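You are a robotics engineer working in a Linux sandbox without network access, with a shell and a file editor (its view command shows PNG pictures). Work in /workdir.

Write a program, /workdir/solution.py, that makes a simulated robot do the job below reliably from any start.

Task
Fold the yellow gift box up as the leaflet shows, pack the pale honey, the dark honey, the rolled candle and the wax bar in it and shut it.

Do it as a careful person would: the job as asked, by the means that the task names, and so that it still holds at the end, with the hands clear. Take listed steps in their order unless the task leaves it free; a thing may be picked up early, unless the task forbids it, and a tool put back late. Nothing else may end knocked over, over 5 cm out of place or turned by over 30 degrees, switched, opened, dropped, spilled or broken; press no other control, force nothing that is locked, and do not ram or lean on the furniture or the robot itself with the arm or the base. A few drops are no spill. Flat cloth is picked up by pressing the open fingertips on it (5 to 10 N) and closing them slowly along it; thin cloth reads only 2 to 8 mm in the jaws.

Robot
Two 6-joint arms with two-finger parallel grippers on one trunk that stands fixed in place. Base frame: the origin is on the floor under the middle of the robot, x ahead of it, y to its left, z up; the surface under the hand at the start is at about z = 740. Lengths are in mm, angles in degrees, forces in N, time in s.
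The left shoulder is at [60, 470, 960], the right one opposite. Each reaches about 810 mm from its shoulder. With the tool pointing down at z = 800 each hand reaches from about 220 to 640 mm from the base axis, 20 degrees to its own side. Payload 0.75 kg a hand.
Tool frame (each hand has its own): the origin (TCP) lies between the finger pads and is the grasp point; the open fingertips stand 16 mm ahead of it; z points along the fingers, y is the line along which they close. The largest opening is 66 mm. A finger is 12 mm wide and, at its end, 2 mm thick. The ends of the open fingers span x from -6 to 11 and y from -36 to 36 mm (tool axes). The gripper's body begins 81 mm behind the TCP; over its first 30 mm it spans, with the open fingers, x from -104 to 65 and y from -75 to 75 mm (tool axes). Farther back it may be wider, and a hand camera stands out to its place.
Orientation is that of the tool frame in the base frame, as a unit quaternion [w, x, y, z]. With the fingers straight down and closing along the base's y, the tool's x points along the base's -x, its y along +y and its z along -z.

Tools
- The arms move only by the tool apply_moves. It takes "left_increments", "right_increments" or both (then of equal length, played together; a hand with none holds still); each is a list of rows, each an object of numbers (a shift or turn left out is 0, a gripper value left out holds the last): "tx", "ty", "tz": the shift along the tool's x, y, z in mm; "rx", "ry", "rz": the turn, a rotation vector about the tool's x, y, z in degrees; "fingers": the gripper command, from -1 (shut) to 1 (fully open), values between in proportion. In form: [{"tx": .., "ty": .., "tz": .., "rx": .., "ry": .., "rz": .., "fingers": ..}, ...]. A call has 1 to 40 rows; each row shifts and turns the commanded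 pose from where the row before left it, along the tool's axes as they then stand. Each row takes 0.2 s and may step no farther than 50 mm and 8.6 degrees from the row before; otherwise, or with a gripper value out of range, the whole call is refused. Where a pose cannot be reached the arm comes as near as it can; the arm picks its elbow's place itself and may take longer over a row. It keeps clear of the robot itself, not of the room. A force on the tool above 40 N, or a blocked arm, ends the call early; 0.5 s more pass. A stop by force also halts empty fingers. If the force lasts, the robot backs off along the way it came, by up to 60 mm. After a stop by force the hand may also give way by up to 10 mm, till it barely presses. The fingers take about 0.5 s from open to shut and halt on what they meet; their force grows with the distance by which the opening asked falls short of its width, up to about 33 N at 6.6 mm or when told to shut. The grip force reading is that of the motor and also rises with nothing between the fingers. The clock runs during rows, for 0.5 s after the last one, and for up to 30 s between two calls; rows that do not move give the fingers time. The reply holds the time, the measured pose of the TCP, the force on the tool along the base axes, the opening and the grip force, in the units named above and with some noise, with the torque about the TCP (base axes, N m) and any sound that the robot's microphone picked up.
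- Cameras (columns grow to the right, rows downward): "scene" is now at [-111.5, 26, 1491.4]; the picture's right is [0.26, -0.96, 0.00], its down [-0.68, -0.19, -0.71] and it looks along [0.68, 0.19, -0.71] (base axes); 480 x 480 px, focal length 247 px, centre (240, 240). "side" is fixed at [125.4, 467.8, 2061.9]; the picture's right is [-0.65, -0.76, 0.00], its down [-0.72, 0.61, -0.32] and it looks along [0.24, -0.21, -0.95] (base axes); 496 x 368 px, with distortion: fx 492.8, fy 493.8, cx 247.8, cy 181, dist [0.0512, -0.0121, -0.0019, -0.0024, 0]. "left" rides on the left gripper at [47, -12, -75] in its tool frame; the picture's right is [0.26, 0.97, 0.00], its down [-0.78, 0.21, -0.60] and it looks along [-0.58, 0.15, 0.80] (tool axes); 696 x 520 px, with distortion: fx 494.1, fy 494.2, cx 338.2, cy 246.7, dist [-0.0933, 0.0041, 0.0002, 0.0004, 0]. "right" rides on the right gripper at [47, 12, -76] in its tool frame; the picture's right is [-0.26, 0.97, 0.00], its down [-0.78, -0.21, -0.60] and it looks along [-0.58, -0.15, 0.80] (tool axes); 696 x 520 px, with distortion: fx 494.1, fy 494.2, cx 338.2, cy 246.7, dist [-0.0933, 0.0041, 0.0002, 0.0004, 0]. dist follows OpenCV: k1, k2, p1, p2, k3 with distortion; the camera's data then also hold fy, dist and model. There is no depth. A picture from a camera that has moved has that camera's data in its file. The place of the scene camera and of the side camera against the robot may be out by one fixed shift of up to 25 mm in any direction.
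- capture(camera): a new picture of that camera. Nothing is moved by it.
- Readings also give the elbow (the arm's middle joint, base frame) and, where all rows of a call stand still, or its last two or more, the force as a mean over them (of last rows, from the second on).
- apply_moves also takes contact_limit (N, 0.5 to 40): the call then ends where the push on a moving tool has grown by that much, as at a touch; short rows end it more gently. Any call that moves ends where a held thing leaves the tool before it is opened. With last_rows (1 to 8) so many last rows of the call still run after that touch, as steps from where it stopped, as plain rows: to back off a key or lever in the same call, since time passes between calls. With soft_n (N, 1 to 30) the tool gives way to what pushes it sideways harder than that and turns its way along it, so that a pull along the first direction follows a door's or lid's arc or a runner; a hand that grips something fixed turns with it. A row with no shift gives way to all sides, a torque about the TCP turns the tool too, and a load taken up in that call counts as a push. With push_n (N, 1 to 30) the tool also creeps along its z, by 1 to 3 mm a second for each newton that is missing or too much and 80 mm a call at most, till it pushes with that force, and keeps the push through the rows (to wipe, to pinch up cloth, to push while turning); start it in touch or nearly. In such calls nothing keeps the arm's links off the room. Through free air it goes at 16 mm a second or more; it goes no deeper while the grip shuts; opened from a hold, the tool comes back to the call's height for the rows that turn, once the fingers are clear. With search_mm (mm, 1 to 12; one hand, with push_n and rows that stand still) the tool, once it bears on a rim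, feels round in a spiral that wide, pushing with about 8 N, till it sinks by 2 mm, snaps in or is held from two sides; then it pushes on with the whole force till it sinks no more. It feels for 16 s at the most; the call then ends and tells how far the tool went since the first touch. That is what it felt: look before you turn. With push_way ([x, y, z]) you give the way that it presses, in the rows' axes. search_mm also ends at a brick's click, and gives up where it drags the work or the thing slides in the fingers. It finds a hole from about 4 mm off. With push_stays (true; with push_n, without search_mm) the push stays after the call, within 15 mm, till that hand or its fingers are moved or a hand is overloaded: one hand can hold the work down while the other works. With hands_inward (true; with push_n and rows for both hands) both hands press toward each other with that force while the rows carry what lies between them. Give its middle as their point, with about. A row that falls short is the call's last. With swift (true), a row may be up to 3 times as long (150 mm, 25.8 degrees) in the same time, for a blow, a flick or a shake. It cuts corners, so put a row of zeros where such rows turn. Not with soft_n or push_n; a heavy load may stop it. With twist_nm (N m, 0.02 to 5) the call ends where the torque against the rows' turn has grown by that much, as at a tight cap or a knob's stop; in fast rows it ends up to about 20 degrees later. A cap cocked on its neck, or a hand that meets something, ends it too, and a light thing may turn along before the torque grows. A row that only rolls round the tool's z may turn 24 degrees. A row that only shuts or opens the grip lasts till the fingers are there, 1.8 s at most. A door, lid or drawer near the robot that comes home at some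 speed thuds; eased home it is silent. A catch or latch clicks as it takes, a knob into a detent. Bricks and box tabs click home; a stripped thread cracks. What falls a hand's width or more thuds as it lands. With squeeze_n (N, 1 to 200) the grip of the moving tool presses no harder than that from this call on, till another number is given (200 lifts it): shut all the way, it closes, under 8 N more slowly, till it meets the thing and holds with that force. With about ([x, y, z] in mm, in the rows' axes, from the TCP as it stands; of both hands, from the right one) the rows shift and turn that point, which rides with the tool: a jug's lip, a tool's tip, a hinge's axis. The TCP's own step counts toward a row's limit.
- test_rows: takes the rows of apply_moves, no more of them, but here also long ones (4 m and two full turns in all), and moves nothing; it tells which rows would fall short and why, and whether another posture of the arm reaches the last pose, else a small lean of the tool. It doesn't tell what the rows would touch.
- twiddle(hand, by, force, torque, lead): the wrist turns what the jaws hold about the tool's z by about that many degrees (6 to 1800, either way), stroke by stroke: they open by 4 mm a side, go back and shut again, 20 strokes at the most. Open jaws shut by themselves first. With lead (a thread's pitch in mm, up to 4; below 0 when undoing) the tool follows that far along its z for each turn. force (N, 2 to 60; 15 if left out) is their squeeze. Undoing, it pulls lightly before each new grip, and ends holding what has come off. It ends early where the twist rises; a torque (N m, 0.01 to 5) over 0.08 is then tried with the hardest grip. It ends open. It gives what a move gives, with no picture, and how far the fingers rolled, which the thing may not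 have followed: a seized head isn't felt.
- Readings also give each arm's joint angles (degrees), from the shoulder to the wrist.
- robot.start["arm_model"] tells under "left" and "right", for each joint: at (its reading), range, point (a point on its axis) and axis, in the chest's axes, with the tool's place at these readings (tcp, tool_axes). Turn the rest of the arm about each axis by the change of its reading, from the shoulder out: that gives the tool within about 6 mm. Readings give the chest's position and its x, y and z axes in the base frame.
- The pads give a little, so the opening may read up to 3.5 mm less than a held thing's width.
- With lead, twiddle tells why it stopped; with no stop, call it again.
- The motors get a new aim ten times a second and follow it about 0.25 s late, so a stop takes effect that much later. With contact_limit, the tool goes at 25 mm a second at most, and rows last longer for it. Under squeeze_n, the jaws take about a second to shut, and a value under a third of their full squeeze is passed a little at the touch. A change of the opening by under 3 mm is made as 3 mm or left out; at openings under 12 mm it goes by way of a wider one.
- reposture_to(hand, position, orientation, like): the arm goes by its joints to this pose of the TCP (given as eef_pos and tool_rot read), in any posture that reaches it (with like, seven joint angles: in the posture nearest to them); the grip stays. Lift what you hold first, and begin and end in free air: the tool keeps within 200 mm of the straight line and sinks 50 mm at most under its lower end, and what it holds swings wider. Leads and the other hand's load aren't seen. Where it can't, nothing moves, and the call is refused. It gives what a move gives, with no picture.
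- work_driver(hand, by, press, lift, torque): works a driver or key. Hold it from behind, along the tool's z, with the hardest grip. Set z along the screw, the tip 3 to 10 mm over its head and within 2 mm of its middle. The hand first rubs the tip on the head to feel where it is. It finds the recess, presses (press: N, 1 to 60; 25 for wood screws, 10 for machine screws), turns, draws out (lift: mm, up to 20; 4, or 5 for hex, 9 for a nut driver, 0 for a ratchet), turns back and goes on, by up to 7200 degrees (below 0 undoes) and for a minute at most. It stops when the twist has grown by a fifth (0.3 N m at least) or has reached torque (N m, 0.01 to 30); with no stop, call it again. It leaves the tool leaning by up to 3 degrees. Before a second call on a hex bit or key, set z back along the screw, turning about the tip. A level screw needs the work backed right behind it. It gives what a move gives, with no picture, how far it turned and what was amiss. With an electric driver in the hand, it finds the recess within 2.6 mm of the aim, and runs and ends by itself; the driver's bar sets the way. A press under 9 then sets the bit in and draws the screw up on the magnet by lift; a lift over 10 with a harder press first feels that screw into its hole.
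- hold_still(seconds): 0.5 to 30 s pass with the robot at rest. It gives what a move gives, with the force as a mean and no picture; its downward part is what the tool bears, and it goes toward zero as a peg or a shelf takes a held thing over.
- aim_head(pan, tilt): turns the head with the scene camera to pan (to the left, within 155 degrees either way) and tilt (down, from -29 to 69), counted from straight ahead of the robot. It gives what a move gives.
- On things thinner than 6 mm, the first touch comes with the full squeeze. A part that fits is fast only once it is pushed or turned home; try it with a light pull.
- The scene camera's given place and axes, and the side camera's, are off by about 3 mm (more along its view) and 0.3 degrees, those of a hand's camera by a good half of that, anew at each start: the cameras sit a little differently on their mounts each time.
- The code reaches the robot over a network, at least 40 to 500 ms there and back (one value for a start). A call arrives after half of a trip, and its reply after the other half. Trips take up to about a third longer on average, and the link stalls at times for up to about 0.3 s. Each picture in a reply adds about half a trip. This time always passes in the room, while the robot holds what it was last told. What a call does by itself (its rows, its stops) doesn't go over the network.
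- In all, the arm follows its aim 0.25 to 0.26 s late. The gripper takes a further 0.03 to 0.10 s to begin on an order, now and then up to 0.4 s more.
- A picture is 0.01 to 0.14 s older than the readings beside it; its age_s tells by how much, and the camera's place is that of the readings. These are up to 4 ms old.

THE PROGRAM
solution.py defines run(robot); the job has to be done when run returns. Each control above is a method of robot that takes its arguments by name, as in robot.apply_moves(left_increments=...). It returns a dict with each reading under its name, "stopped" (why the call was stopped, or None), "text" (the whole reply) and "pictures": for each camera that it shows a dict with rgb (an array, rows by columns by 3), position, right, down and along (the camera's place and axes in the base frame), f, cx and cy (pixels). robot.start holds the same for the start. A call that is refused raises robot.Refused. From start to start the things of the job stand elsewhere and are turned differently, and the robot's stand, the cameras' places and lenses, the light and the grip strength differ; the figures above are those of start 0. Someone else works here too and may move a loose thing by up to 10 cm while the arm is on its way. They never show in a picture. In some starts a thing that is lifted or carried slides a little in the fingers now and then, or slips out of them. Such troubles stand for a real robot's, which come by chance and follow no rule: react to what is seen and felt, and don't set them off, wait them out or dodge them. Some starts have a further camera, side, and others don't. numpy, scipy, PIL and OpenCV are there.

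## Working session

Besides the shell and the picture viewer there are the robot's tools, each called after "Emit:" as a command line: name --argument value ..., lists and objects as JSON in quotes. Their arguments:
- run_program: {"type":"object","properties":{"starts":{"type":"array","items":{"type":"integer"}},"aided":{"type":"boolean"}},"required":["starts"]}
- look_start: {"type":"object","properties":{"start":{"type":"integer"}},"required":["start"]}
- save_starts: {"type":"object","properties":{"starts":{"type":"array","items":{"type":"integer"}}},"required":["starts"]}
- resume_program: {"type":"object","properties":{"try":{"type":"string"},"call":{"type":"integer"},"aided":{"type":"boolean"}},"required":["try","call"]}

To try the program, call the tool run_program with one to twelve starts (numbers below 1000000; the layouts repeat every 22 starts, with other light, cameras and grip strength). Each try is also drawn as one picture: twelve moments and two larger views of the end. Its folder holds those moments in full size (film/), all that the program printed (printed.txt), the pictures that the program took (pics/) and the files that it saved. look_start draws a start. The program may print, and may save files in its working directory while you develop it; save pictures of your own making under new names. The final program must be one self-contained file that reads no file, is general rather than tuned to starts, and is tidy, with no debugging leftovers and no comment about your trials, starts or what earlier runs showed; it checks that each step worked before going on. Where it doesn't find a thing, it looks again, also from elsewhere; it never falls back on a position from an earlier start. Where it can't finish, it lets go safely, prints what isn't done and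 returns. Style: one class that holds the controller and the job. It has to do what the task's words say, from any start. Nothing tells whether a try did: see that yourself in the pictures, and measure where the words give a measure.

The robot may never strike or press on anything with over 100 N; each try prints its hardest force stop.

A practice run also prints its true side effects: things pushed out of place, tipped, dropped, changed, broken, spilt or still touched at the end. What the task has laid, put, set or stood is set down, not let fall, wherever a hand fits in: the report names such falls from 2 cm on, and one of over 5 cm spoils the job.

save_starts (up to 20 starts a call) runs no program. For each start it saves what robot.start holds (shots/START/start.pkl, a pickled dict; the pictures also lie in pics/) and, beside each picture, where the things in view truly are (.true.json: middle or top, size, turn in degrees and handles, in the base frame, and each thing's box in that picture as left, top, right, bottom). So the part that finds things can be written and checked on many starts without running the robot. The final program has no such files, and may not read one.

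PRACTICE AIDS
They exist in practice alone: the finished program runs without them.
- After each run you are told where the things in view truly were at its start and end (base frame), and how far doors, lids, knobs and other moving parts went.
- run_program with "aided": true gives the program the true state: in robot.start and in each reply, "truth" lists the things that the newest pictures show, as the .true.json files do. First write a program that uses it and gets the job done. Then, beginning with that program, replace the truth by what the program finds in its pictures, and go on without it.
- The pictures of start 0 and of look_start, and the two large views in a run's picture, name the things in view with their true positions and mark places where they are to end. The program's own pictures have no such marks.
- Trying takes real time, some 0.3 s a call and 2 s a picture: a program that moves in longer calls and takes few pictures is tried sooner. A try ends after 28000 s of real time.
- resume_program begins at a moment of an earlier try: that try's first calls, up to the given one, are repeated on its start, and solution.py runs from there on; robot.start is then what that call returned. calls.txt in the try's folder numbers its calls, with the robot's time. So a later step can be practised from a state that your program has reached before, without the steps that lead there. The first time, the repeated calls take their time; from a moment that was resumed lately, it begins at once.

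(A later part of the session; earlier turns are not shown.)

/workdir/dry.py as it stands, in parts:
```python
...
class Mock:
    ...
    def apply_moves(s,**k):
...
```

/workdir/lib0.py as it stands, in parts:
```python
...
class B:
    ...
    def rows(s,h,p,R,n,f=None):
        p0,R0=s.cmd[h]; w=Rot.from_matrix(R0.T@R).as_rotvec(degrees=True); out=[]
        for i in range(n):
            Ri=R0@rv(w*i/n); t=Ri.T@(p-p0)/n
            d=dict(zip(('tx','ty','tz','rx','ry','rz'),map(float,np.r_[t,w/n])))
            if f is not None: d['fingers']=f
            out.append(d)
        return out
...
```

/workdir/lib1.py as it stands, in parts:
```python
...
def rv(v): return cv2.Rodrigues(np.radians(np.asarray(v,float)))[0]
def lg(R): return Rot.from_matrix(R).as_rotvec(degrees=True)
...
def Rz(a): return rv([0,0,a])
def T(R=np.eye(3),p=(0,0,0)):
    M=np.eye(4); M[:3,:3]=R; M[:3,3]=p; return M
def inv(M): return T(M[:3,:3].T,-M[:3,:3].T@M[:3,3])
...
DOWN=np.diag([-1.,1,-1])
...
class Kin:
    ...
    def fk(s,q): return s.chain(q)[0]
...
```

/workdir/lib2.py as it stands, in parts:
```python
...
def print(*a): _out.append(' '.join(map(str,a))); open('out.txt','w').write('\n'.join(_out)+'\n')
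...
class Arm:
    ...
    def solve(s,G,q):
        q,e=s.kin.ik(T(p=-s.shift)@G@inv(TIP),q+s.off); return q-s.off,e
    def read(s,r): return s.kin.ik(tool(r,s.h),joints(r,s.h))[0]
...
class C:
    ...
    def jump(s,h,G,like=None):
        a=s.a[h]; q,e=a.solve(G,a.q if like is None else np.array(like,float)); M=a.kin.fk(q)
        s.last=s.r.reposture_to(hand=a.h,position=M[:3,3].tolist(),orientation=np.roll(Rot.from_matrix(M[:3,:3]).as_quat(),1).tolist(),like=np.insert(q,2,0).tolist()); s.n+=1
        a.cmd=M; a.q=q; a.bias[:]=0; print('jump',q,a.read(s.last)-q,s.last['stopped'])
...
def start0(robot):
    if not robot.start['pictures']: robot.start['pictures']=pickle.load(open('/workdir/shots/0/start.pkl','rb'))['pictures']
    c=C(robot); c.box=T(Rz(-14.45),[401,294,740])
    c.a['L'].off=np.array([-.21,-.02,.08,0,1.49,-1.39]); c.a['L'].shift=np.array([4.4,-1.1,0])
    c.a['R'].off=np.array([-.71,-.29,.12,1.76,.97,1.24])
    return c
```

View /workdir/v/a.png

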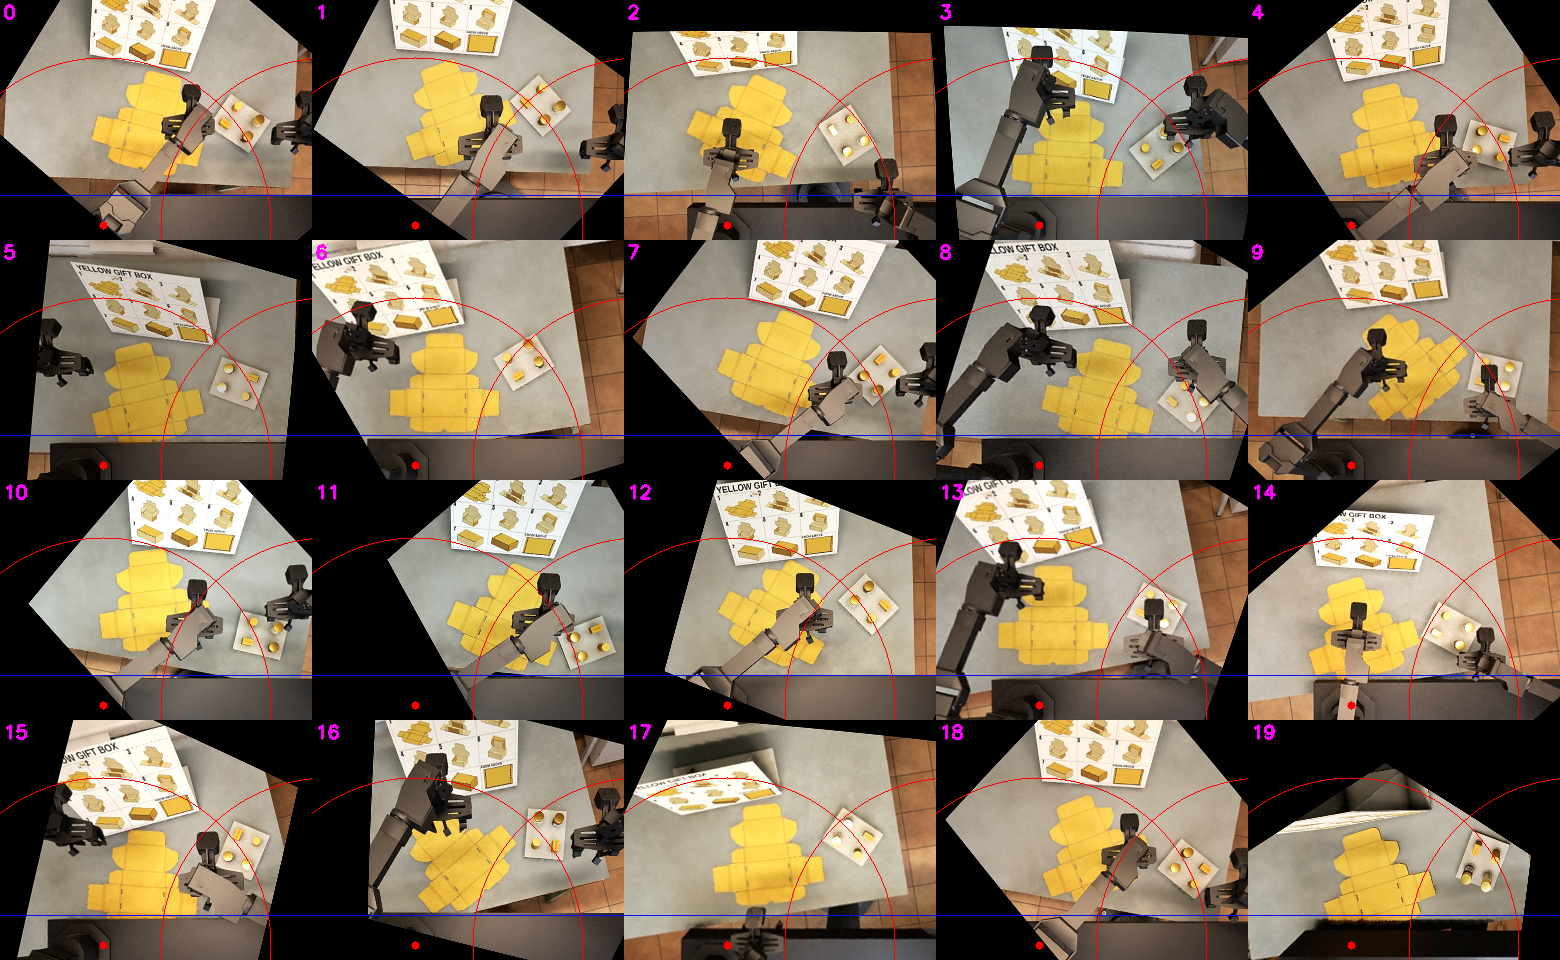

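```bash
cd /workdir && cat lib1.py lib2.py > solution.py && cat >> solution.py <<'E'
def run(robot):
    c=start0(robot); a=c.a['L']; rng=np.random.default_rng(1); D=[]
    P=lambda r,az,z,l,y:T(Rz(az)@rv([-l[1],l[0],0])@Rz(y)@DOWN,np.r_[np.array([60,470,0])+Rz(az)@[r,0,740+z]])
    c.jump('L',P(350,0,200,(0,0),0)); q=a.q.copy(); D.append((q.copy(),a.read(c.last),c.last))
    def move(q1):
        nonlocal q
        n=int(np.ceil(np.abs(q1-q).max()/3)); rows=[]
        for i in range(1,n+1):
            G=a.kin.fk(q+(q1-q)*i/n); d=inv(a.cmd)@G; a.cmd=G
            rows.append(dict(zip(('tx','ty','tz','rx','ry','rz'),map(float,np.r_[d[:3,3],lg(d[:3,:3])]))))
        for i in range(0,n,40): r=robot.apply_moves(left_increments=rows[i:i+40])
        q=q1.copy(); D.append((q.copy(),a.read(r),r))
        if r['stopped']: print(r['stopped'])
    for k in range(22):
        while 1:
            q1,e=a.solve(P(rng.uniform(260,520),rng.uniform(-5,15),rng.uniform(110,230),(rng.uniform(-10,45),rng.uniform(-55,55)),rng.uniform(-90,90)),[0,10,100,0,60,0])
            if e<.1 and q1[4]>20: break
        move(q1); d=rng.choice([-1,1],6)*np.array([1.5,2.8,2.5,2,2,2]); move(q1+d); move(q1); 
    pickle.dump(D,open('fr.pkl','wb'))
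E
python3 dry.py 2>&1 | tail -3
```

```text
REACH 51 left 0 [ 20.2  39.2  36.6  15.3 125.  -40.4] 12.625871083926654
REACH 51 left 1 [ 19.9  36.9  42.1  15.1 125.  -40.2] 4.271888859805188
dry ok 70
```

Emit:
run_program --starts '[0]' --aided true

```text
start 0: the program ran to its end; ended at 172 s after 70 calls; force stops 0; side effects: none; picture: runs/024_start0/film.png
truly, at the start (base frame, mm): yellow gift box middle [401.0, 294.0, 741.0], turned -104.0 degrees; pale honey middle [479.0, -148.0, 767.0], turned 146.0 degrees; yellow gift box inside top [405.0, 293.0, 743.0], turned -104.0 degrees; dark honey middle [413.0, -103.0, 767.0], turned 146.0 degrees; rolled candle middle [536.0, -65.0, 765.0], turned 146.0 degrees; wax bar middle [469.0, -20.0, 758.0], turned -124.0 degrees; yellow gift box right outer wall middle [370.0, 173.0, 741.0], turned to -0.0 degrees (shut 90.0, open 0.0); yellow gift box right front ear middle [288.0, 204.0, 741.0], turned to -0.0 degrees (shut 90.0, open 0.0); honey gift fittings board middle [474.0, -84.0, 744.0], turned 146.0 degrees; yellow gift box right wall top middle [361.0, 139.0, 741.0], turned to 0.0 degrees (shut 90.0, open 0.0); yellow gift box front wall middle [316.0, 316.0, 741.0], turned to 0.0 degrees (shut 90.0, open 0.0); yellow gift box right back ear middle [456.0, 161.0, 741.0], turned to 0.0 degrees (shut 90.0, open 0.0); yellow gift box right inner wall middle [353.0, 106.0, 741.0], turned to 0.0 degrees (shut 90.0, open 0.0); yellow gift box back wall middle [486.0, 272.0, 741.0], turned to -0.0 degrees (shut 90.0, open 0.0); yellow gift box left front ear middle [345.0, 427.0, 741.0], turned to -0.0 degrees (shut 90.0, open 0.0); yellow gift box left outer wall middle [432.0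, 415.0, 741.0], turned to -0.0 degrees (shut 90.0, open 0.0)
truly, at the end (base frame, mm): yellow gift box middle [401.0, 294.0, 741.0], turned -104.0 degrees; pale honey middle [479.0, -148.0, 767.0], turned 146.0 degrees; yellow gift box inside top [405.0, 293.0, 743.0], turned -104.0 degrees; dark honey middle [413.0, -103.0, 767.0], turned 146.0 degrees; rolled candle middle [536.0, -65.0, 765.0], turned 146.0 degrees; wax bar middle [469.0, -20.0, 758.0], turned -124.0 degrees; yellow gift box left inner wall middle [449.0, 482.0, 741.0], turned to 0.0 degrees (shut 90.0, open 0.0); yellow gift box left wall top middle [441.0, 449.0, 741.0], turned to 0.0 degrees (shut 90.0, open 0.0); yellow gift box left outer wall middle [432.0, 415.0, 741.0], turned to -0.0 degrees (shut 90.0, open 0.0); yellow gift box left front ear middle [345.0, 427.0, 741.0], turned to -0.0 degrees (shut 90.0, open 0.0); yellow gift box left back ear middle [513.0, 384.0, 741.0], turned to 0.0 degrees (shut 90.0, open 0.0); honey gift fittings board middle [474.0, -84.0, 744.0], turned 146.0 degrees; yellow gift box front wall middle [316.0, 316.0, 741.0], turned to 0.0 degrees (shut 90.0, open 0.0); yellow gift box left lid wing middle [596.0, 353.0, 741.0], turned to 0.0 degrees (shut 90.0, open 0.0); yellow gift box back wall middle [486.0, 272.0, 741.0], turned to -0.0 degrees (shut 90.0, open 0.0); yellow gift box right inner wall middle [353.0, 106.0, 741.0], turned to 0.0 degrees (shut 90.0, open 0.0)
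truly, parts that move: yellow gift box right outer wall turns from 90 (shut) to 0 (open) degrees: -0 at the start, -0 to -0 on the way, -0 at the end; yellow gift box right front ear turns from 90 (shut) to 0 (open) degrees: -0 at the start, -0 to -0 on the way, -0 at the end; yellow gift box right wall top turns from 90 (shut) to 0 (open) degrees: 0 at the start, 0 to 0 on the way, 0 at the end; yellow gift box front wall turns from 90 (shut) to 0 (open) degrees: 0 at the start, 0 to 0 on the way, 0 at the end; yellow gift box right back ear turns from 90 (shut) to 0 (open) degrees: 0 at the start, 0 to 0 on the way, 0 at the end; yellow gift box right inner wall turns from 90 (shut) to 0 (open) degrees: 0 at the start, 0 to 0 on the way, 0 at the end; yellow gift box back wall turns from 90 (shut) to 0 (open) degrees: -0 at the start, -0 to -0 on the way, -0 at the end; yellow gift box left front ear turns from 90 (shut) to 0 (open) degrees: -0 at the start, -0 to -0 on the way, -0 at the end
```

```bash
cd /workdir; ls; cat lib1.py; cat lib2.py; cat pr.sh
```

```text
dry.py
lay.py
lib0.py
lib1.py
lib2.py
pics
plot.py
poses.pkl
pr.sh
runs
seg.py
shots
show.py
solution.py
start0
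t1.py
t2.py
t3.py
t4.py
t5.py
t6.py
v
import numpy as np, cv2, pickle
from scipy.spatial.transform import Rotation as Rot
np.set_printoptions(precision=1,suppress=True,linewidth=200)
def qR(q): return Rot.from_quat([q[1],q[2],q[3],q[0]]).as_matrix()
def rv(v): return cv2.Rodrigues(np.radians(np.asarray(v,float)))[0]
def lg(R): return Rot.from_matrix(R).as_rotvec(degrees=True)
def Rx(a): return rv([a,0,0])
def Ry(a): return rv([0,a,0])
def Rz(a): return rv([0,0,a])
def T(R=np.eye(3),p=(0,0,0)):
    M=np.eye(4); M[:3,:3]=R; M[:3,3]=p; return M
def inv(M): return T(M[:3,:3].T,-M[:3,:3].T@M[:3,3])
def ap(M,P): return np.asarray(P,float)@M[:3,:3].T+M[:3,3]
DOWN=np.diag([-1.,1,-1])
J=[0,1,3,4,5,6]
class Kin:
    def __init__(s,start,h):
        m=start['arm_model'][h]; C=T(np.array(start['chest axes']).T,start['chest position'])
        s.q0=np.array(m['at'])[J]; s.rng=np.array(m['range'])[J]
        s.pt=ap(C,np.array(m['point'])[J]); s.ax=np.array(m['axis'])[J]@C[:3,:3].T
        s.ax/=np.linalg.norm(s.ax,axis=1)[:,None]
        s.T0=C@T(Rot.from_matrix(np.array(m['tool_axes']).T).as_matrix(),m['tcp'])
    def chain(s,q):
        M=np.eye(4); P=[];A=[]
        for i in range(6):
            P.append(ap(M,s.pt[i])); A.append(M[:3,:3]@s.ax[i])
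            R=rv(s.ax[i]*(q[i]-s.q0[i])); M=M@T(R,s.pt[i]-R@s.pt[i])
        return M@s.T0,np.array(P),np.array(A)
    def fk(s,q): return s.chain(q)[0]
    def jac(s,q):
        M,P,A=s.chain(q)
        return M,np.vstack([np.radians(np.cross(A,M[:3,3]-P)).T,A.T])
    def ik(s,G,q):
        q=np.array(q,float); W=np.array([1,1,1,3,3,3.])
        for _ in range(60):
            M,Jm=s.jac(q); e=np.r_[G[:3,3]-M[:3,3],lg(G[:3,:3]@M[:3,:3].T)]*W
            if np.abs(e).max()<0.02: break
            Jm=Jm*W[:,None]; d=np.linalg.solve(Jm.T@Jm+0.02*np.eye(6),Jm.T@e)
            q=np.clip(q+d/max(1,np.abs(d).max()/15),s.rng[:,0]+1,s.rng[:,1]-1)
        return q,np.abs(e).max()
def campose(c): return T(Rot.from_matrix(np.array([c['right'],c['down'],c['along']]).T).as_matrix(),c['position'])
def Kd(c): return np.array([[c['f'],0,c['cx']],[0,c.get('fy',c['f']),c['cy']],[0,0,1.]]),np.array(c.get('dist',[0]*5),float)
def proj(c,Pc):
    K,d=Kd(c); z=np.maximum(Pc[...,2],1e-3); x=Pc[...,0]/z; y=Pc[...,1]/z; r=np.minimum(x*x+y*y,2.0)
    g=1+d[0]*r+d[1]*r*r+d[4]*r**3
    return np.stack([K[0,0]*(x*g+2*d[2]*x*y+d[3]*(r+2*x*x))+K[0,2],K[1,1]*(y*g+d[2]*(r+2*y*y)+2*d[3]*x*y)+K[1,2]],-1)
def rays(c,uv):
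    K,d=Kd(c); u=cv2.undistortPoints(np.asarray(uv,float).reshape(-1,1,2),K,d).reshape(-1,2)
    return np.c_[u,np.ones(len(u))]
def tool(r,h): return T(qR(r[h+'_tool_rot']),r[h+'_eef_pos'])
def joints(r,h): return np.array(r[h+'_joint angles'])[J]
class B:
    def __init__(s,robot):
        s.r=robot; s.last=robot.start; s.log=[]
        s.kin={h:Kin(robot.start,h) for h in('left','right')}
        s.cmd={h:tool(s.last,h) for h in s.kin}
        s.cam={h:inv(tool(s.last,h))@campose(s.last['pictures'][h]) for h in s.kin}
    def send(s,h,path,f=None,**k):
        rows=[]
        for G in path:
            D=inv(s.cmd[h])@G; d=dict(zip(('tx','ty','tz','rx','ry','rz'),map(float,np.r_[D[:3,3],lg(D[:3,:3])])))
            if f is not None: d['fingers']=f
            rows.append(d); s.cmd[h]=G
        for i in range(0,len(rows),40):
            s.last=s.r.apply_moves(**{h+'_increments':rows[i:i+40]},**k)
            if s.last['stopped']: print('STOP',s.last['stopped']); break
        return s.last
    def go(s,h,G,f=None,step=40,**k):
        A=s.cmd[h]; w=lg(A[:3,:3].T@G[:3,:3]); d=G[:3,3]-A[:3,3]
        n=int(max(1,np.ceil(np.linalg.norm(d)/step),np.ceil(np.linalg.norm(w)/8)))
        return s.send(h,[T(A[:3,:3]@rv(w*i/n),A[:3,3]+d*i/n) for i in range(1,n+1)],f,**k)
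    def snap(s,c,tag=''):
        r=s.r.capture(camera=c); p=dict(r['pictures'][c])
        s.log.append(dict(tag=tag,cam=c,pic=p,read={k:v for k,v in s.last.items() if k!='pictures'},truth=r.get('truth'),cmd=dict(s.cmd)))
        return p
    def save(s): pickle.dump(dict(log=s.log,start={k:v for k,v in s.r.start.items() if k!='pictures'},cam=s.cam),open('log.pkl','wb'))
import builtins
_out=[]
def print(*a): _out.append(' '.join(map(str,a))); open('out.txt','w').write('\n'.join(_out)+'\n')
TIP=T(p=[4,0,16])
def torq(kin,q):
    M,P,A=kin.chain(q); g=np.array([0,0,-9.81e-3])
    ms=[(1,.8,(P[1]+P[2])/2+.2*(P[2]-P[1])),(2,.32,P[2]+(P[3]-P[2])*.55),(3,.41,P[3]+(P[4]-P[3])*.5),(4,.12,P[4]+(P[5]-P[4])*.5),(5,.7,ap(M,[-12,0,-110]))]
    return np.array([sum(A[j]@np.cross(c-P[j],m*g) for k,m,c in ms if k>=j) for j in range(6)])
def lerp(A,G,t):
    return T(A[:3,:3]@rv(lg(A[:3,:3].T@G[:3,:3])*t),A[:3,3]+(G[:3,3]-A[:3,3])*t)
class Arm:
    def __init__(s,start,h):
        s.h=h; s.kin=Kin(start,h); s.cmd=tool(start,h); s.cam=inv(s.cmd)@campose(start['pictures'][h])
        s.off=np.zeros(6); s.shift=np.zeros(3); s.bias=np.zeros(6); s.q=s.kin.ik(s.cmd,joints(start,h))[0]; s.dir=np.zeros(6); s.f=1; s.ext=s.q.copy()
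    def tip(s,q): return T(p=s.shift)@s.kin.fk(q+s.off)@TIP
    def solve(s,G,q):
        q,e=s.kin.ik(T(p=-s.shift)@G@inv(TIP),q+s.off); return q-s.off,e
    def read(s,r): return s.kin.ik(tool(r,s.h),joints(r,s.h))[0]
    def row(s,q,f,F=None):
        t=torq(s.kin,q); b=np.array([.16,.4,.15,.05,.12,.06])+np.array([0,.095,.06,0,0,0])*np.abs(t)
        mv=np.abs(q-s.est)>.04; s.dir=np.where(mv,np.sign(q-s.est),s.dir); s.est=np.where(mv,q,s.est); s.q=q
        ff=0 if F is None else s.kin.jac(q)[1][:3].T@np.array(F,float)*.0573/np.array([3,4,4,.6,2.5,.5])
        G=s.kin.fk(q+ff+b*s.dir-np.array([0,.05,0,0,0,0])*t+s.bias); D=inv(s.cmd)@G; s.cmd=G; s.f=f
        return dict(zip(('tx','ty','tz','rx','ry','rz','fingers'),map(float,np.r_[D[:3,3],lg(D[:3,:3]),f])))
class C:
    def __init__(s,robot,state=None):
        s.r=robot; s.last=robot.start; s.log=[]; s.n=0; s.states={}
        if state:
            d,s.box=pickle.loads(state); s.a={}
            for h in d: s.a[h]=a=Arm.__new__(Arm); a.__dict__=d[h]; a.kin=Kin(robot.start,a.h)
        else: s.a={h[0].upper():Arm(robot.start,h) for h in('left','right')}
    def now(s,h): return s.a[h].tip(s.a[h].read(s.last))
    def aim(s,h): return s.a[h].tip(s.a[h].q)
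    def path(s,h,Gs,f=None,step=30,turn=6.5):
        a=s.a[h]; A=s.aim(h); q=a.q; out=[]
        for G in Gs:
            n=int(max(1,np.ceil(np.linalg.norm(G[:3,3]-A[:3,3])/step-1e-3),np.ceil(np.linalg.norm(lg(A[:3,:3].T@G[:3,:3]))/turn)))
            for i in range(1,n+1):
                q,e=a.solve(lerp(A,G,i/n),q); out.append(q)
                if e>1: print('unreachable',h,q,e)
            A=G
        return out
    def go(s,h,Gs,f=None,step=30,turn=6.5,learn=False,F=None,**k):
        if isinstance(Gs,np.ndarray): Gs=[Gs]
        a=s.a[h]; qs=s.path(h,Gs,f,step,turn); q0=a.read(s.last); a.est=q0.copy()
        for i in range(0,len(qs),40):
            s.last=s.r.apply_moves(**{a.h+'_increments':[a.row(q,a.f if f is None else f,F) for q in qs[i:i+40]]},**k); s.n+=1
            if s.last['stopped']:
                print('STOP',s.last['stopped'][:110]); a.cmd=tool(s.last,a.h); a.q=a.read(s.last); break
        if learn:
            q1=a.read(s.last); a.bias+=np.where((np.abs(q1-q0)>.25)|((a.q-q1)*a.dir>0),.7,0)*(a.q-q1)
        s.keep()
        ex=[l for l in s.last['text'].split('\n') if not l.startswith(('left','right','clock','chest','head','stop'))]
        if ex: print('  text:',ex)
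    def settle(s,h,G,f=None,n=2):
        s.go(h,G,f,learn=True)
        for _ in range(n):
            if np.linalg.norm(s.now(h)[:3,3]-G[:3,3])<1.2: break
            s.go(h,G,learn=True)
    def jump(s,h,G,like=None):
        a=s.a[h]; q,e=a.solve(G,a.q if like is None else np.array(like,float)); M=a.kin.fk(q)
        s.last=s.r.reposture_to(hand=a.h,position=M[:3,3].tolist(),orientation=np.roll(Rot.from_matrix(M[:3,:3]).as_quat(),1).tolist(),like=np.insert(q,2,0).tolist()); s.n+=1
        a.cmd=M; a.q=q; a.bias[:]=0; print('jump',q,a.read(s.last)-q,s.last['stopped'])
    def keep(s): s.states[s.n]=pickle.dumps(({h:{k:v for k,v in a.__dict__.items() if k!='kin'} for h,a in s.a.items()},s.box)); pickle.dump(s.states,open('states.pkl','wb'))
    def truth(s): return {t['name'].replace('yellow gift box ',''):t for t in s.last.get('truth',[])}
    def rep(s,h,tag=''):
        t=s.truth(); b=t.get('yellow gift box'); B=inv(s.box)
        print(s.n,tag,h,(B@s.aim(h))[:3,3],'e',(B@s.now(h)-B@s.aim(h))[:3,3],B[:3,:3]@lg(s.now(h)[:3,:3]@s.aim(h)[:3,:3].T),'F',np.round(s.last[s.a[h].h+'_force']),'w',s.last[s.a[h].h+'_gripper_width'],'box',*((ap(B,b['centre']).round(),int(b['yaw']),b['tilt']) if b else ''),{''.join(w[0] for w in k.split()):v['now'] for k,v in t.items() if abs(v.get('now',0))>.5})
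    def snap(s,c,tag=''):
        r=s.r.capture(camera=c); s.n+=1; p=dict(r['pictures'][c]); s.last=dict(s.last,truth=r.get('truth',[]))
        s.log.append(dict(tag=tag,cam=c,pic=p,read={k:v for k,v in s.last.items() if k!='pictures'},n=s.n)); s.keep(); s.save()
        return p
    def save(s): pickle.dump(dict(log=s.log,start={k:v for k,v in s.r.start.items() if k!='pictures'}),open('log.pkl','wb'))
    def P(s,p,lean=(0,0),yaw=0):
        """tip pose in the box frame; lean = the way the wrist leans (deg), yaw of the tool about the vertical"""
        return s.box@T(rv([-lean[1],lean[0],0])@Rz(yaw)@DOWN,p)
    def Pf(s,p,lean,yaw,dy):
        return s.P(p,lean,yaw)@T(p=[0,-dy,0])
    def rebox(s):
        t=s.truth(); A=[];Bq=[]
        for n,p in PIV.items():
            if n in t and abs(t[n]['now'])<400: A.append(p); Bq.append(t[n]['pivot'][:2])
        b=t['yellow gift box']; A.append((0,0)); Bq.append(b['centre'][:2]); A=np.array(A,float);Bq=np.array(Bq)
        a=A-A.mean(0);q=Bq-Bq.mean(0); num=(a[:,0]*q[:,1]-a[:,1]*q[:,0]).sum(); den=(a*q).sum(); y=np.radians(b['yaw']+90)
        R=Rz(np.degrees(np.arctan2(num+3e3*np.sin(y),den+3e3*np.cos(y)))); s.box=T(R,np.r_[Bq.mean(0)-R[:2,:2]@A.mean(0),740])
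PIV={'right outer wall':(0,-93.3),'left outer wall':(0,93.3),'front wall':(-56.5,0),'back wall':(56.5,0)}
def resume(robot,run,n):
    c=C(robot,pickle.load(open(f'/workdir/runs/{run}/states.pkl','rb'))[n]); c.n=n; return c
def start0(robot):
    if not robot.start['pictures']: robot.start['pictures']=pickle.load(open('/workdir/shots/0/start.pkl','rb'))['pictures']
    c=C(robot); c.box=T(Rz(-14.45),[401,294,740])
    c.a['L'].off=np.array([-.21,-.02,.08,0,1.49,-1.39]); c.a['L'].shift=np.array([4.4,-1.1,0])
    c.a['R'].off=np.array([-.71,-.29,.12,1.76,.97,1.24])
    return c
d=$(ls -d /workdir/runs/* | tail -1); echo $d; cat $d/out.txt | sed 's/  */ /g' | cut -c1-${1:-230}
```

```bash
cd /workdir; cat solution.py | tail -50; ls runs; cat dry.py
```

```text
    def keep(s): s.states[s.n]=pickle.dumps(({h:{k:v for k,v in a.__dict__.items() if k!='kin'} for h,a in s.a.items()},s.box)); pickle.dump(s.states,open('states.pkl','wb'))
    def truth(s): return {t['name'].replace('yellow gift box ',''):t for t in s.last.get('truth',[])}
    def rep(s,h,tag=''):
        t=s.truth(); b=t.get('yellow gift box'); B=inv(s.box)
        print(s.n,tag,h,(B@s.aim(h))[:3,3],'e',(B@s.now(h)-B@s.aim(h))[:3,3],B[:3,:3]@lg(s.now(h)[:3,:3]@s.aim(h)[:3,:3].T),'F',np.round(s.last[s.a[h].h+'_force']),'w',s.last[s.a[h].h+'_gripper_width'],'box',*((ap(B,b['centre']).round(),int(b['yaw']),b['tilt']) if b else ''),{''.join(w[0] for w in k.split()):v['now'] for k,v in t.items() if abs(v.get('now',0))>.5})
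    def snap(s,c,tag=''):
        r=s.r.capture(camera=c); s.n+=1; p=dict(r['pictures'][c]); s.last=dict(s.last,truth=r.get('truth',[]))
        s.log.append(dict(tag=tag,cam=c,pic=p,read={k:v for k,v in s.last.items() if k!='pictures'},n=s.n)); s.keep(); s.save()
        return p
    def save(s): pickle.dump(dict(log=s.log,start={k:v for k,v in s.r.start.items() if k!='pictures'}),open('log.pkl','wb'))
    def P(s,p,lean=(0,0),yaw=0):
        """tip pose in the box frame; lean = the way the wrist leans (deg), yaw of the tool about the vertical"""
        return s.box@T(rv([-lean[1],lean[0],0])@Rz(yaw)@DOWN,p)
    def Pf(s,p,lean,yaw,dy):
        return s.P(p,lean,yaw)@T(p=[0,-dy,0])
    def rebox(s):
        t=s.truth(); A=[];Bq=[]
        for n,p in PIV.items():
            if n in t and abs(t[n]['now'])<400: A.append(p); Bq.append(t[n]['pivot'][:2])
        b=t['yellow gift box']; A.append((0,0)); Bq.append(b['centre'][:2]); A=np.array(A,float);Bq=np.array(Bq)
        a=A-A.mean(0);q=Bq-Bq.mean(0); num=(a[:,0]*q[:,1]-a[:,1]*q[:,0]).sum(); den=(a*q).sum(); y=np.radians(b['yaw']+90)
        R=Rz(np.degrees(np.arctan2(num+3e3*np.sin(y),den+3e3*np.cos(y)))); s.box=T(R,np.r_[Bq.mean(0)-R[:2,:2]@A.mean(0),740])
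PIV={'right outer wall':(0,-93.3),'left outer wall':(0,93.3),'front wall':(-56.5,0),'back wall':(56.5,0)}
def resume(robot,run,n):
    c=C(robot,pickle.load(open(f'/workdir/runs/{run}/states.pkl','rb'))[n]); c.n=n; return c
def start0(robot):
    if not robot.start['pictures']: robot.start['pictures']=pickle.load(open('/workdir/shots/0/start.pkl','rb'))['pictures']
    c=C(robot); c.box=T(Rz(-14.45),[401,294,740])
    c.a['L'].off=np.array([-.21,-.02,.08,0,1.49,-1.39]); c.a['L'].shift=np.array([4.4,-1.1,0])
    c.a['R'].off=np.array([-.71,-.29,.12,1.76,.97,1.24])
    return c
def run(robot):
    c=start0(robot); a=c.a['L']; rng=np.random.default_rng(1); D=[]
    P=lambda r,az,z,l,y:T(Rz(az)@rv([-l[1],l[0],0])@Rz(y)@DOWN,np.r_[np.array([60,470,0])+Rz(az)@[r,0,740+z]])
    c.jump('L',P(350,0,200,(0,0),0)); q=a.q.copy(); D.append((q.copy(),a.read(c.last),c.last))
    def move(q1):
        nonlocal q
        n=int(np.ceil(np.abs(q1-q).max()/3)); rows=[]
        for i in range(1,n+1):
            G=a.kin.fk(q+(q1-q)*i/n); d=inv(a.cmd)@G; a.cmd=G
            rows.append(dict(zip(('tx','ty','tz','rx','ry','rz'),map(float,np.r_[d[:3,3],lg(d[:3,:3])]))))
        for i in range(0,n,40): r=robot.apply_moves(left_increments=rows[i:i+40])
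        q=q1.copy(); D.append((q.copy(),a.read(r),r))
        if r['stopped']: print(r['stopped'])
    for k in range(22):
        while 1:
            q1,e=a.solve(P(rng.uniform(260,520),rng.uniform(-5,15),rng.uniform(110,230),(rng.uniform(-10,45),rng.uniform(-55,55)),rng.uniform(-90,90)),[0,10,100,0,60,0])
            if e<.1 and q1[4]>20: break
        move(q1); d=rng.choice([-1,1],6)*np.array([1.5,2.8,2.5,2,2,2]); move(q1+d); move(q1); 
    pickle.dump(D,open('fr.pkl','wb'))
002_start0
003_start0
004_start0
005_start0
006_start0
007_start0
008_start0
009_start0
010_start0
011_start0
012_start0
013_start0
014_start0
015_start0
016_start0
017_start0
018_start0
019_start0
020_start0
021_start0
022_start0
023_start0
024_start0
import sys,pickle,os,runpy,json,glob
from lib1 import *
class Refused(Exception): pass
class Mock:
    Refused=Refused
    def __init__(s,n):
        s.start=pickle.load(open(f'/workdir/shots/{n}/start.pkl','rb')); s.st=dict(s.start); s.k={h:Kin(s.start,h) for h in('left','right')}
        s.c={h:tool(s.start,h) for h in s.k}; s.n=0
        s.st['truth']=s.start['truth']=json.load(open(f'/workdir/shots/{n}/pics/000_side.true.json'))['things']; s.st['text']=''
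    def apply_moves(s,**k):
        s.n+=1
        for h in s.k:
            for i,r in enumerate(k.get(h+'_increments',[])):
                t=[r.get(a,0) for a in('tx','ty','tz')]; w=[r.get(a,0) for a in('rx','ry','rz')]
                if np.linalg.norm(t)>50 or np.linalg.norm(w)>8.6: print('STEP',s.n,h,i,t,w)
                s.c[h]=s.c[h]@T(rv(w),t); q,e=s.k[h].ik(s.c[h],joints(s.st,h)); s.st[h+'_joint angles']=list(np.insert(q,2,0))
                if e>2 or abs(q[4])<8: print('REACH',s.n,h,i,q,e)
                if 'fingers' in r: s.st[h+'_gripper_width']=33*(1+r['fingers'])
            M=s.c[h]; s.st[h+'_eef_pos']=list(M[:3,3]); s.st[h+'_tool_rot']=list(np.roll(Rot.from_matrix(M[:3,:3]).as_quat(),1))
        return dict(s.st)
    def __getattr__(s,a):
        def f(**k): s.n+=1; return dict(s.st)
        return f
os.makedirs('/tmp/dry',exist_ok=True); m=Mock(sys.argv[1] if len(sys.argv)>1 else 0); os.chdir('/tmp/dry')
runpy.run_path('/workdir/solution.py')['run'](m); print('dry ok',m.n); os.system('grep -i unreach out.txt | head')
```

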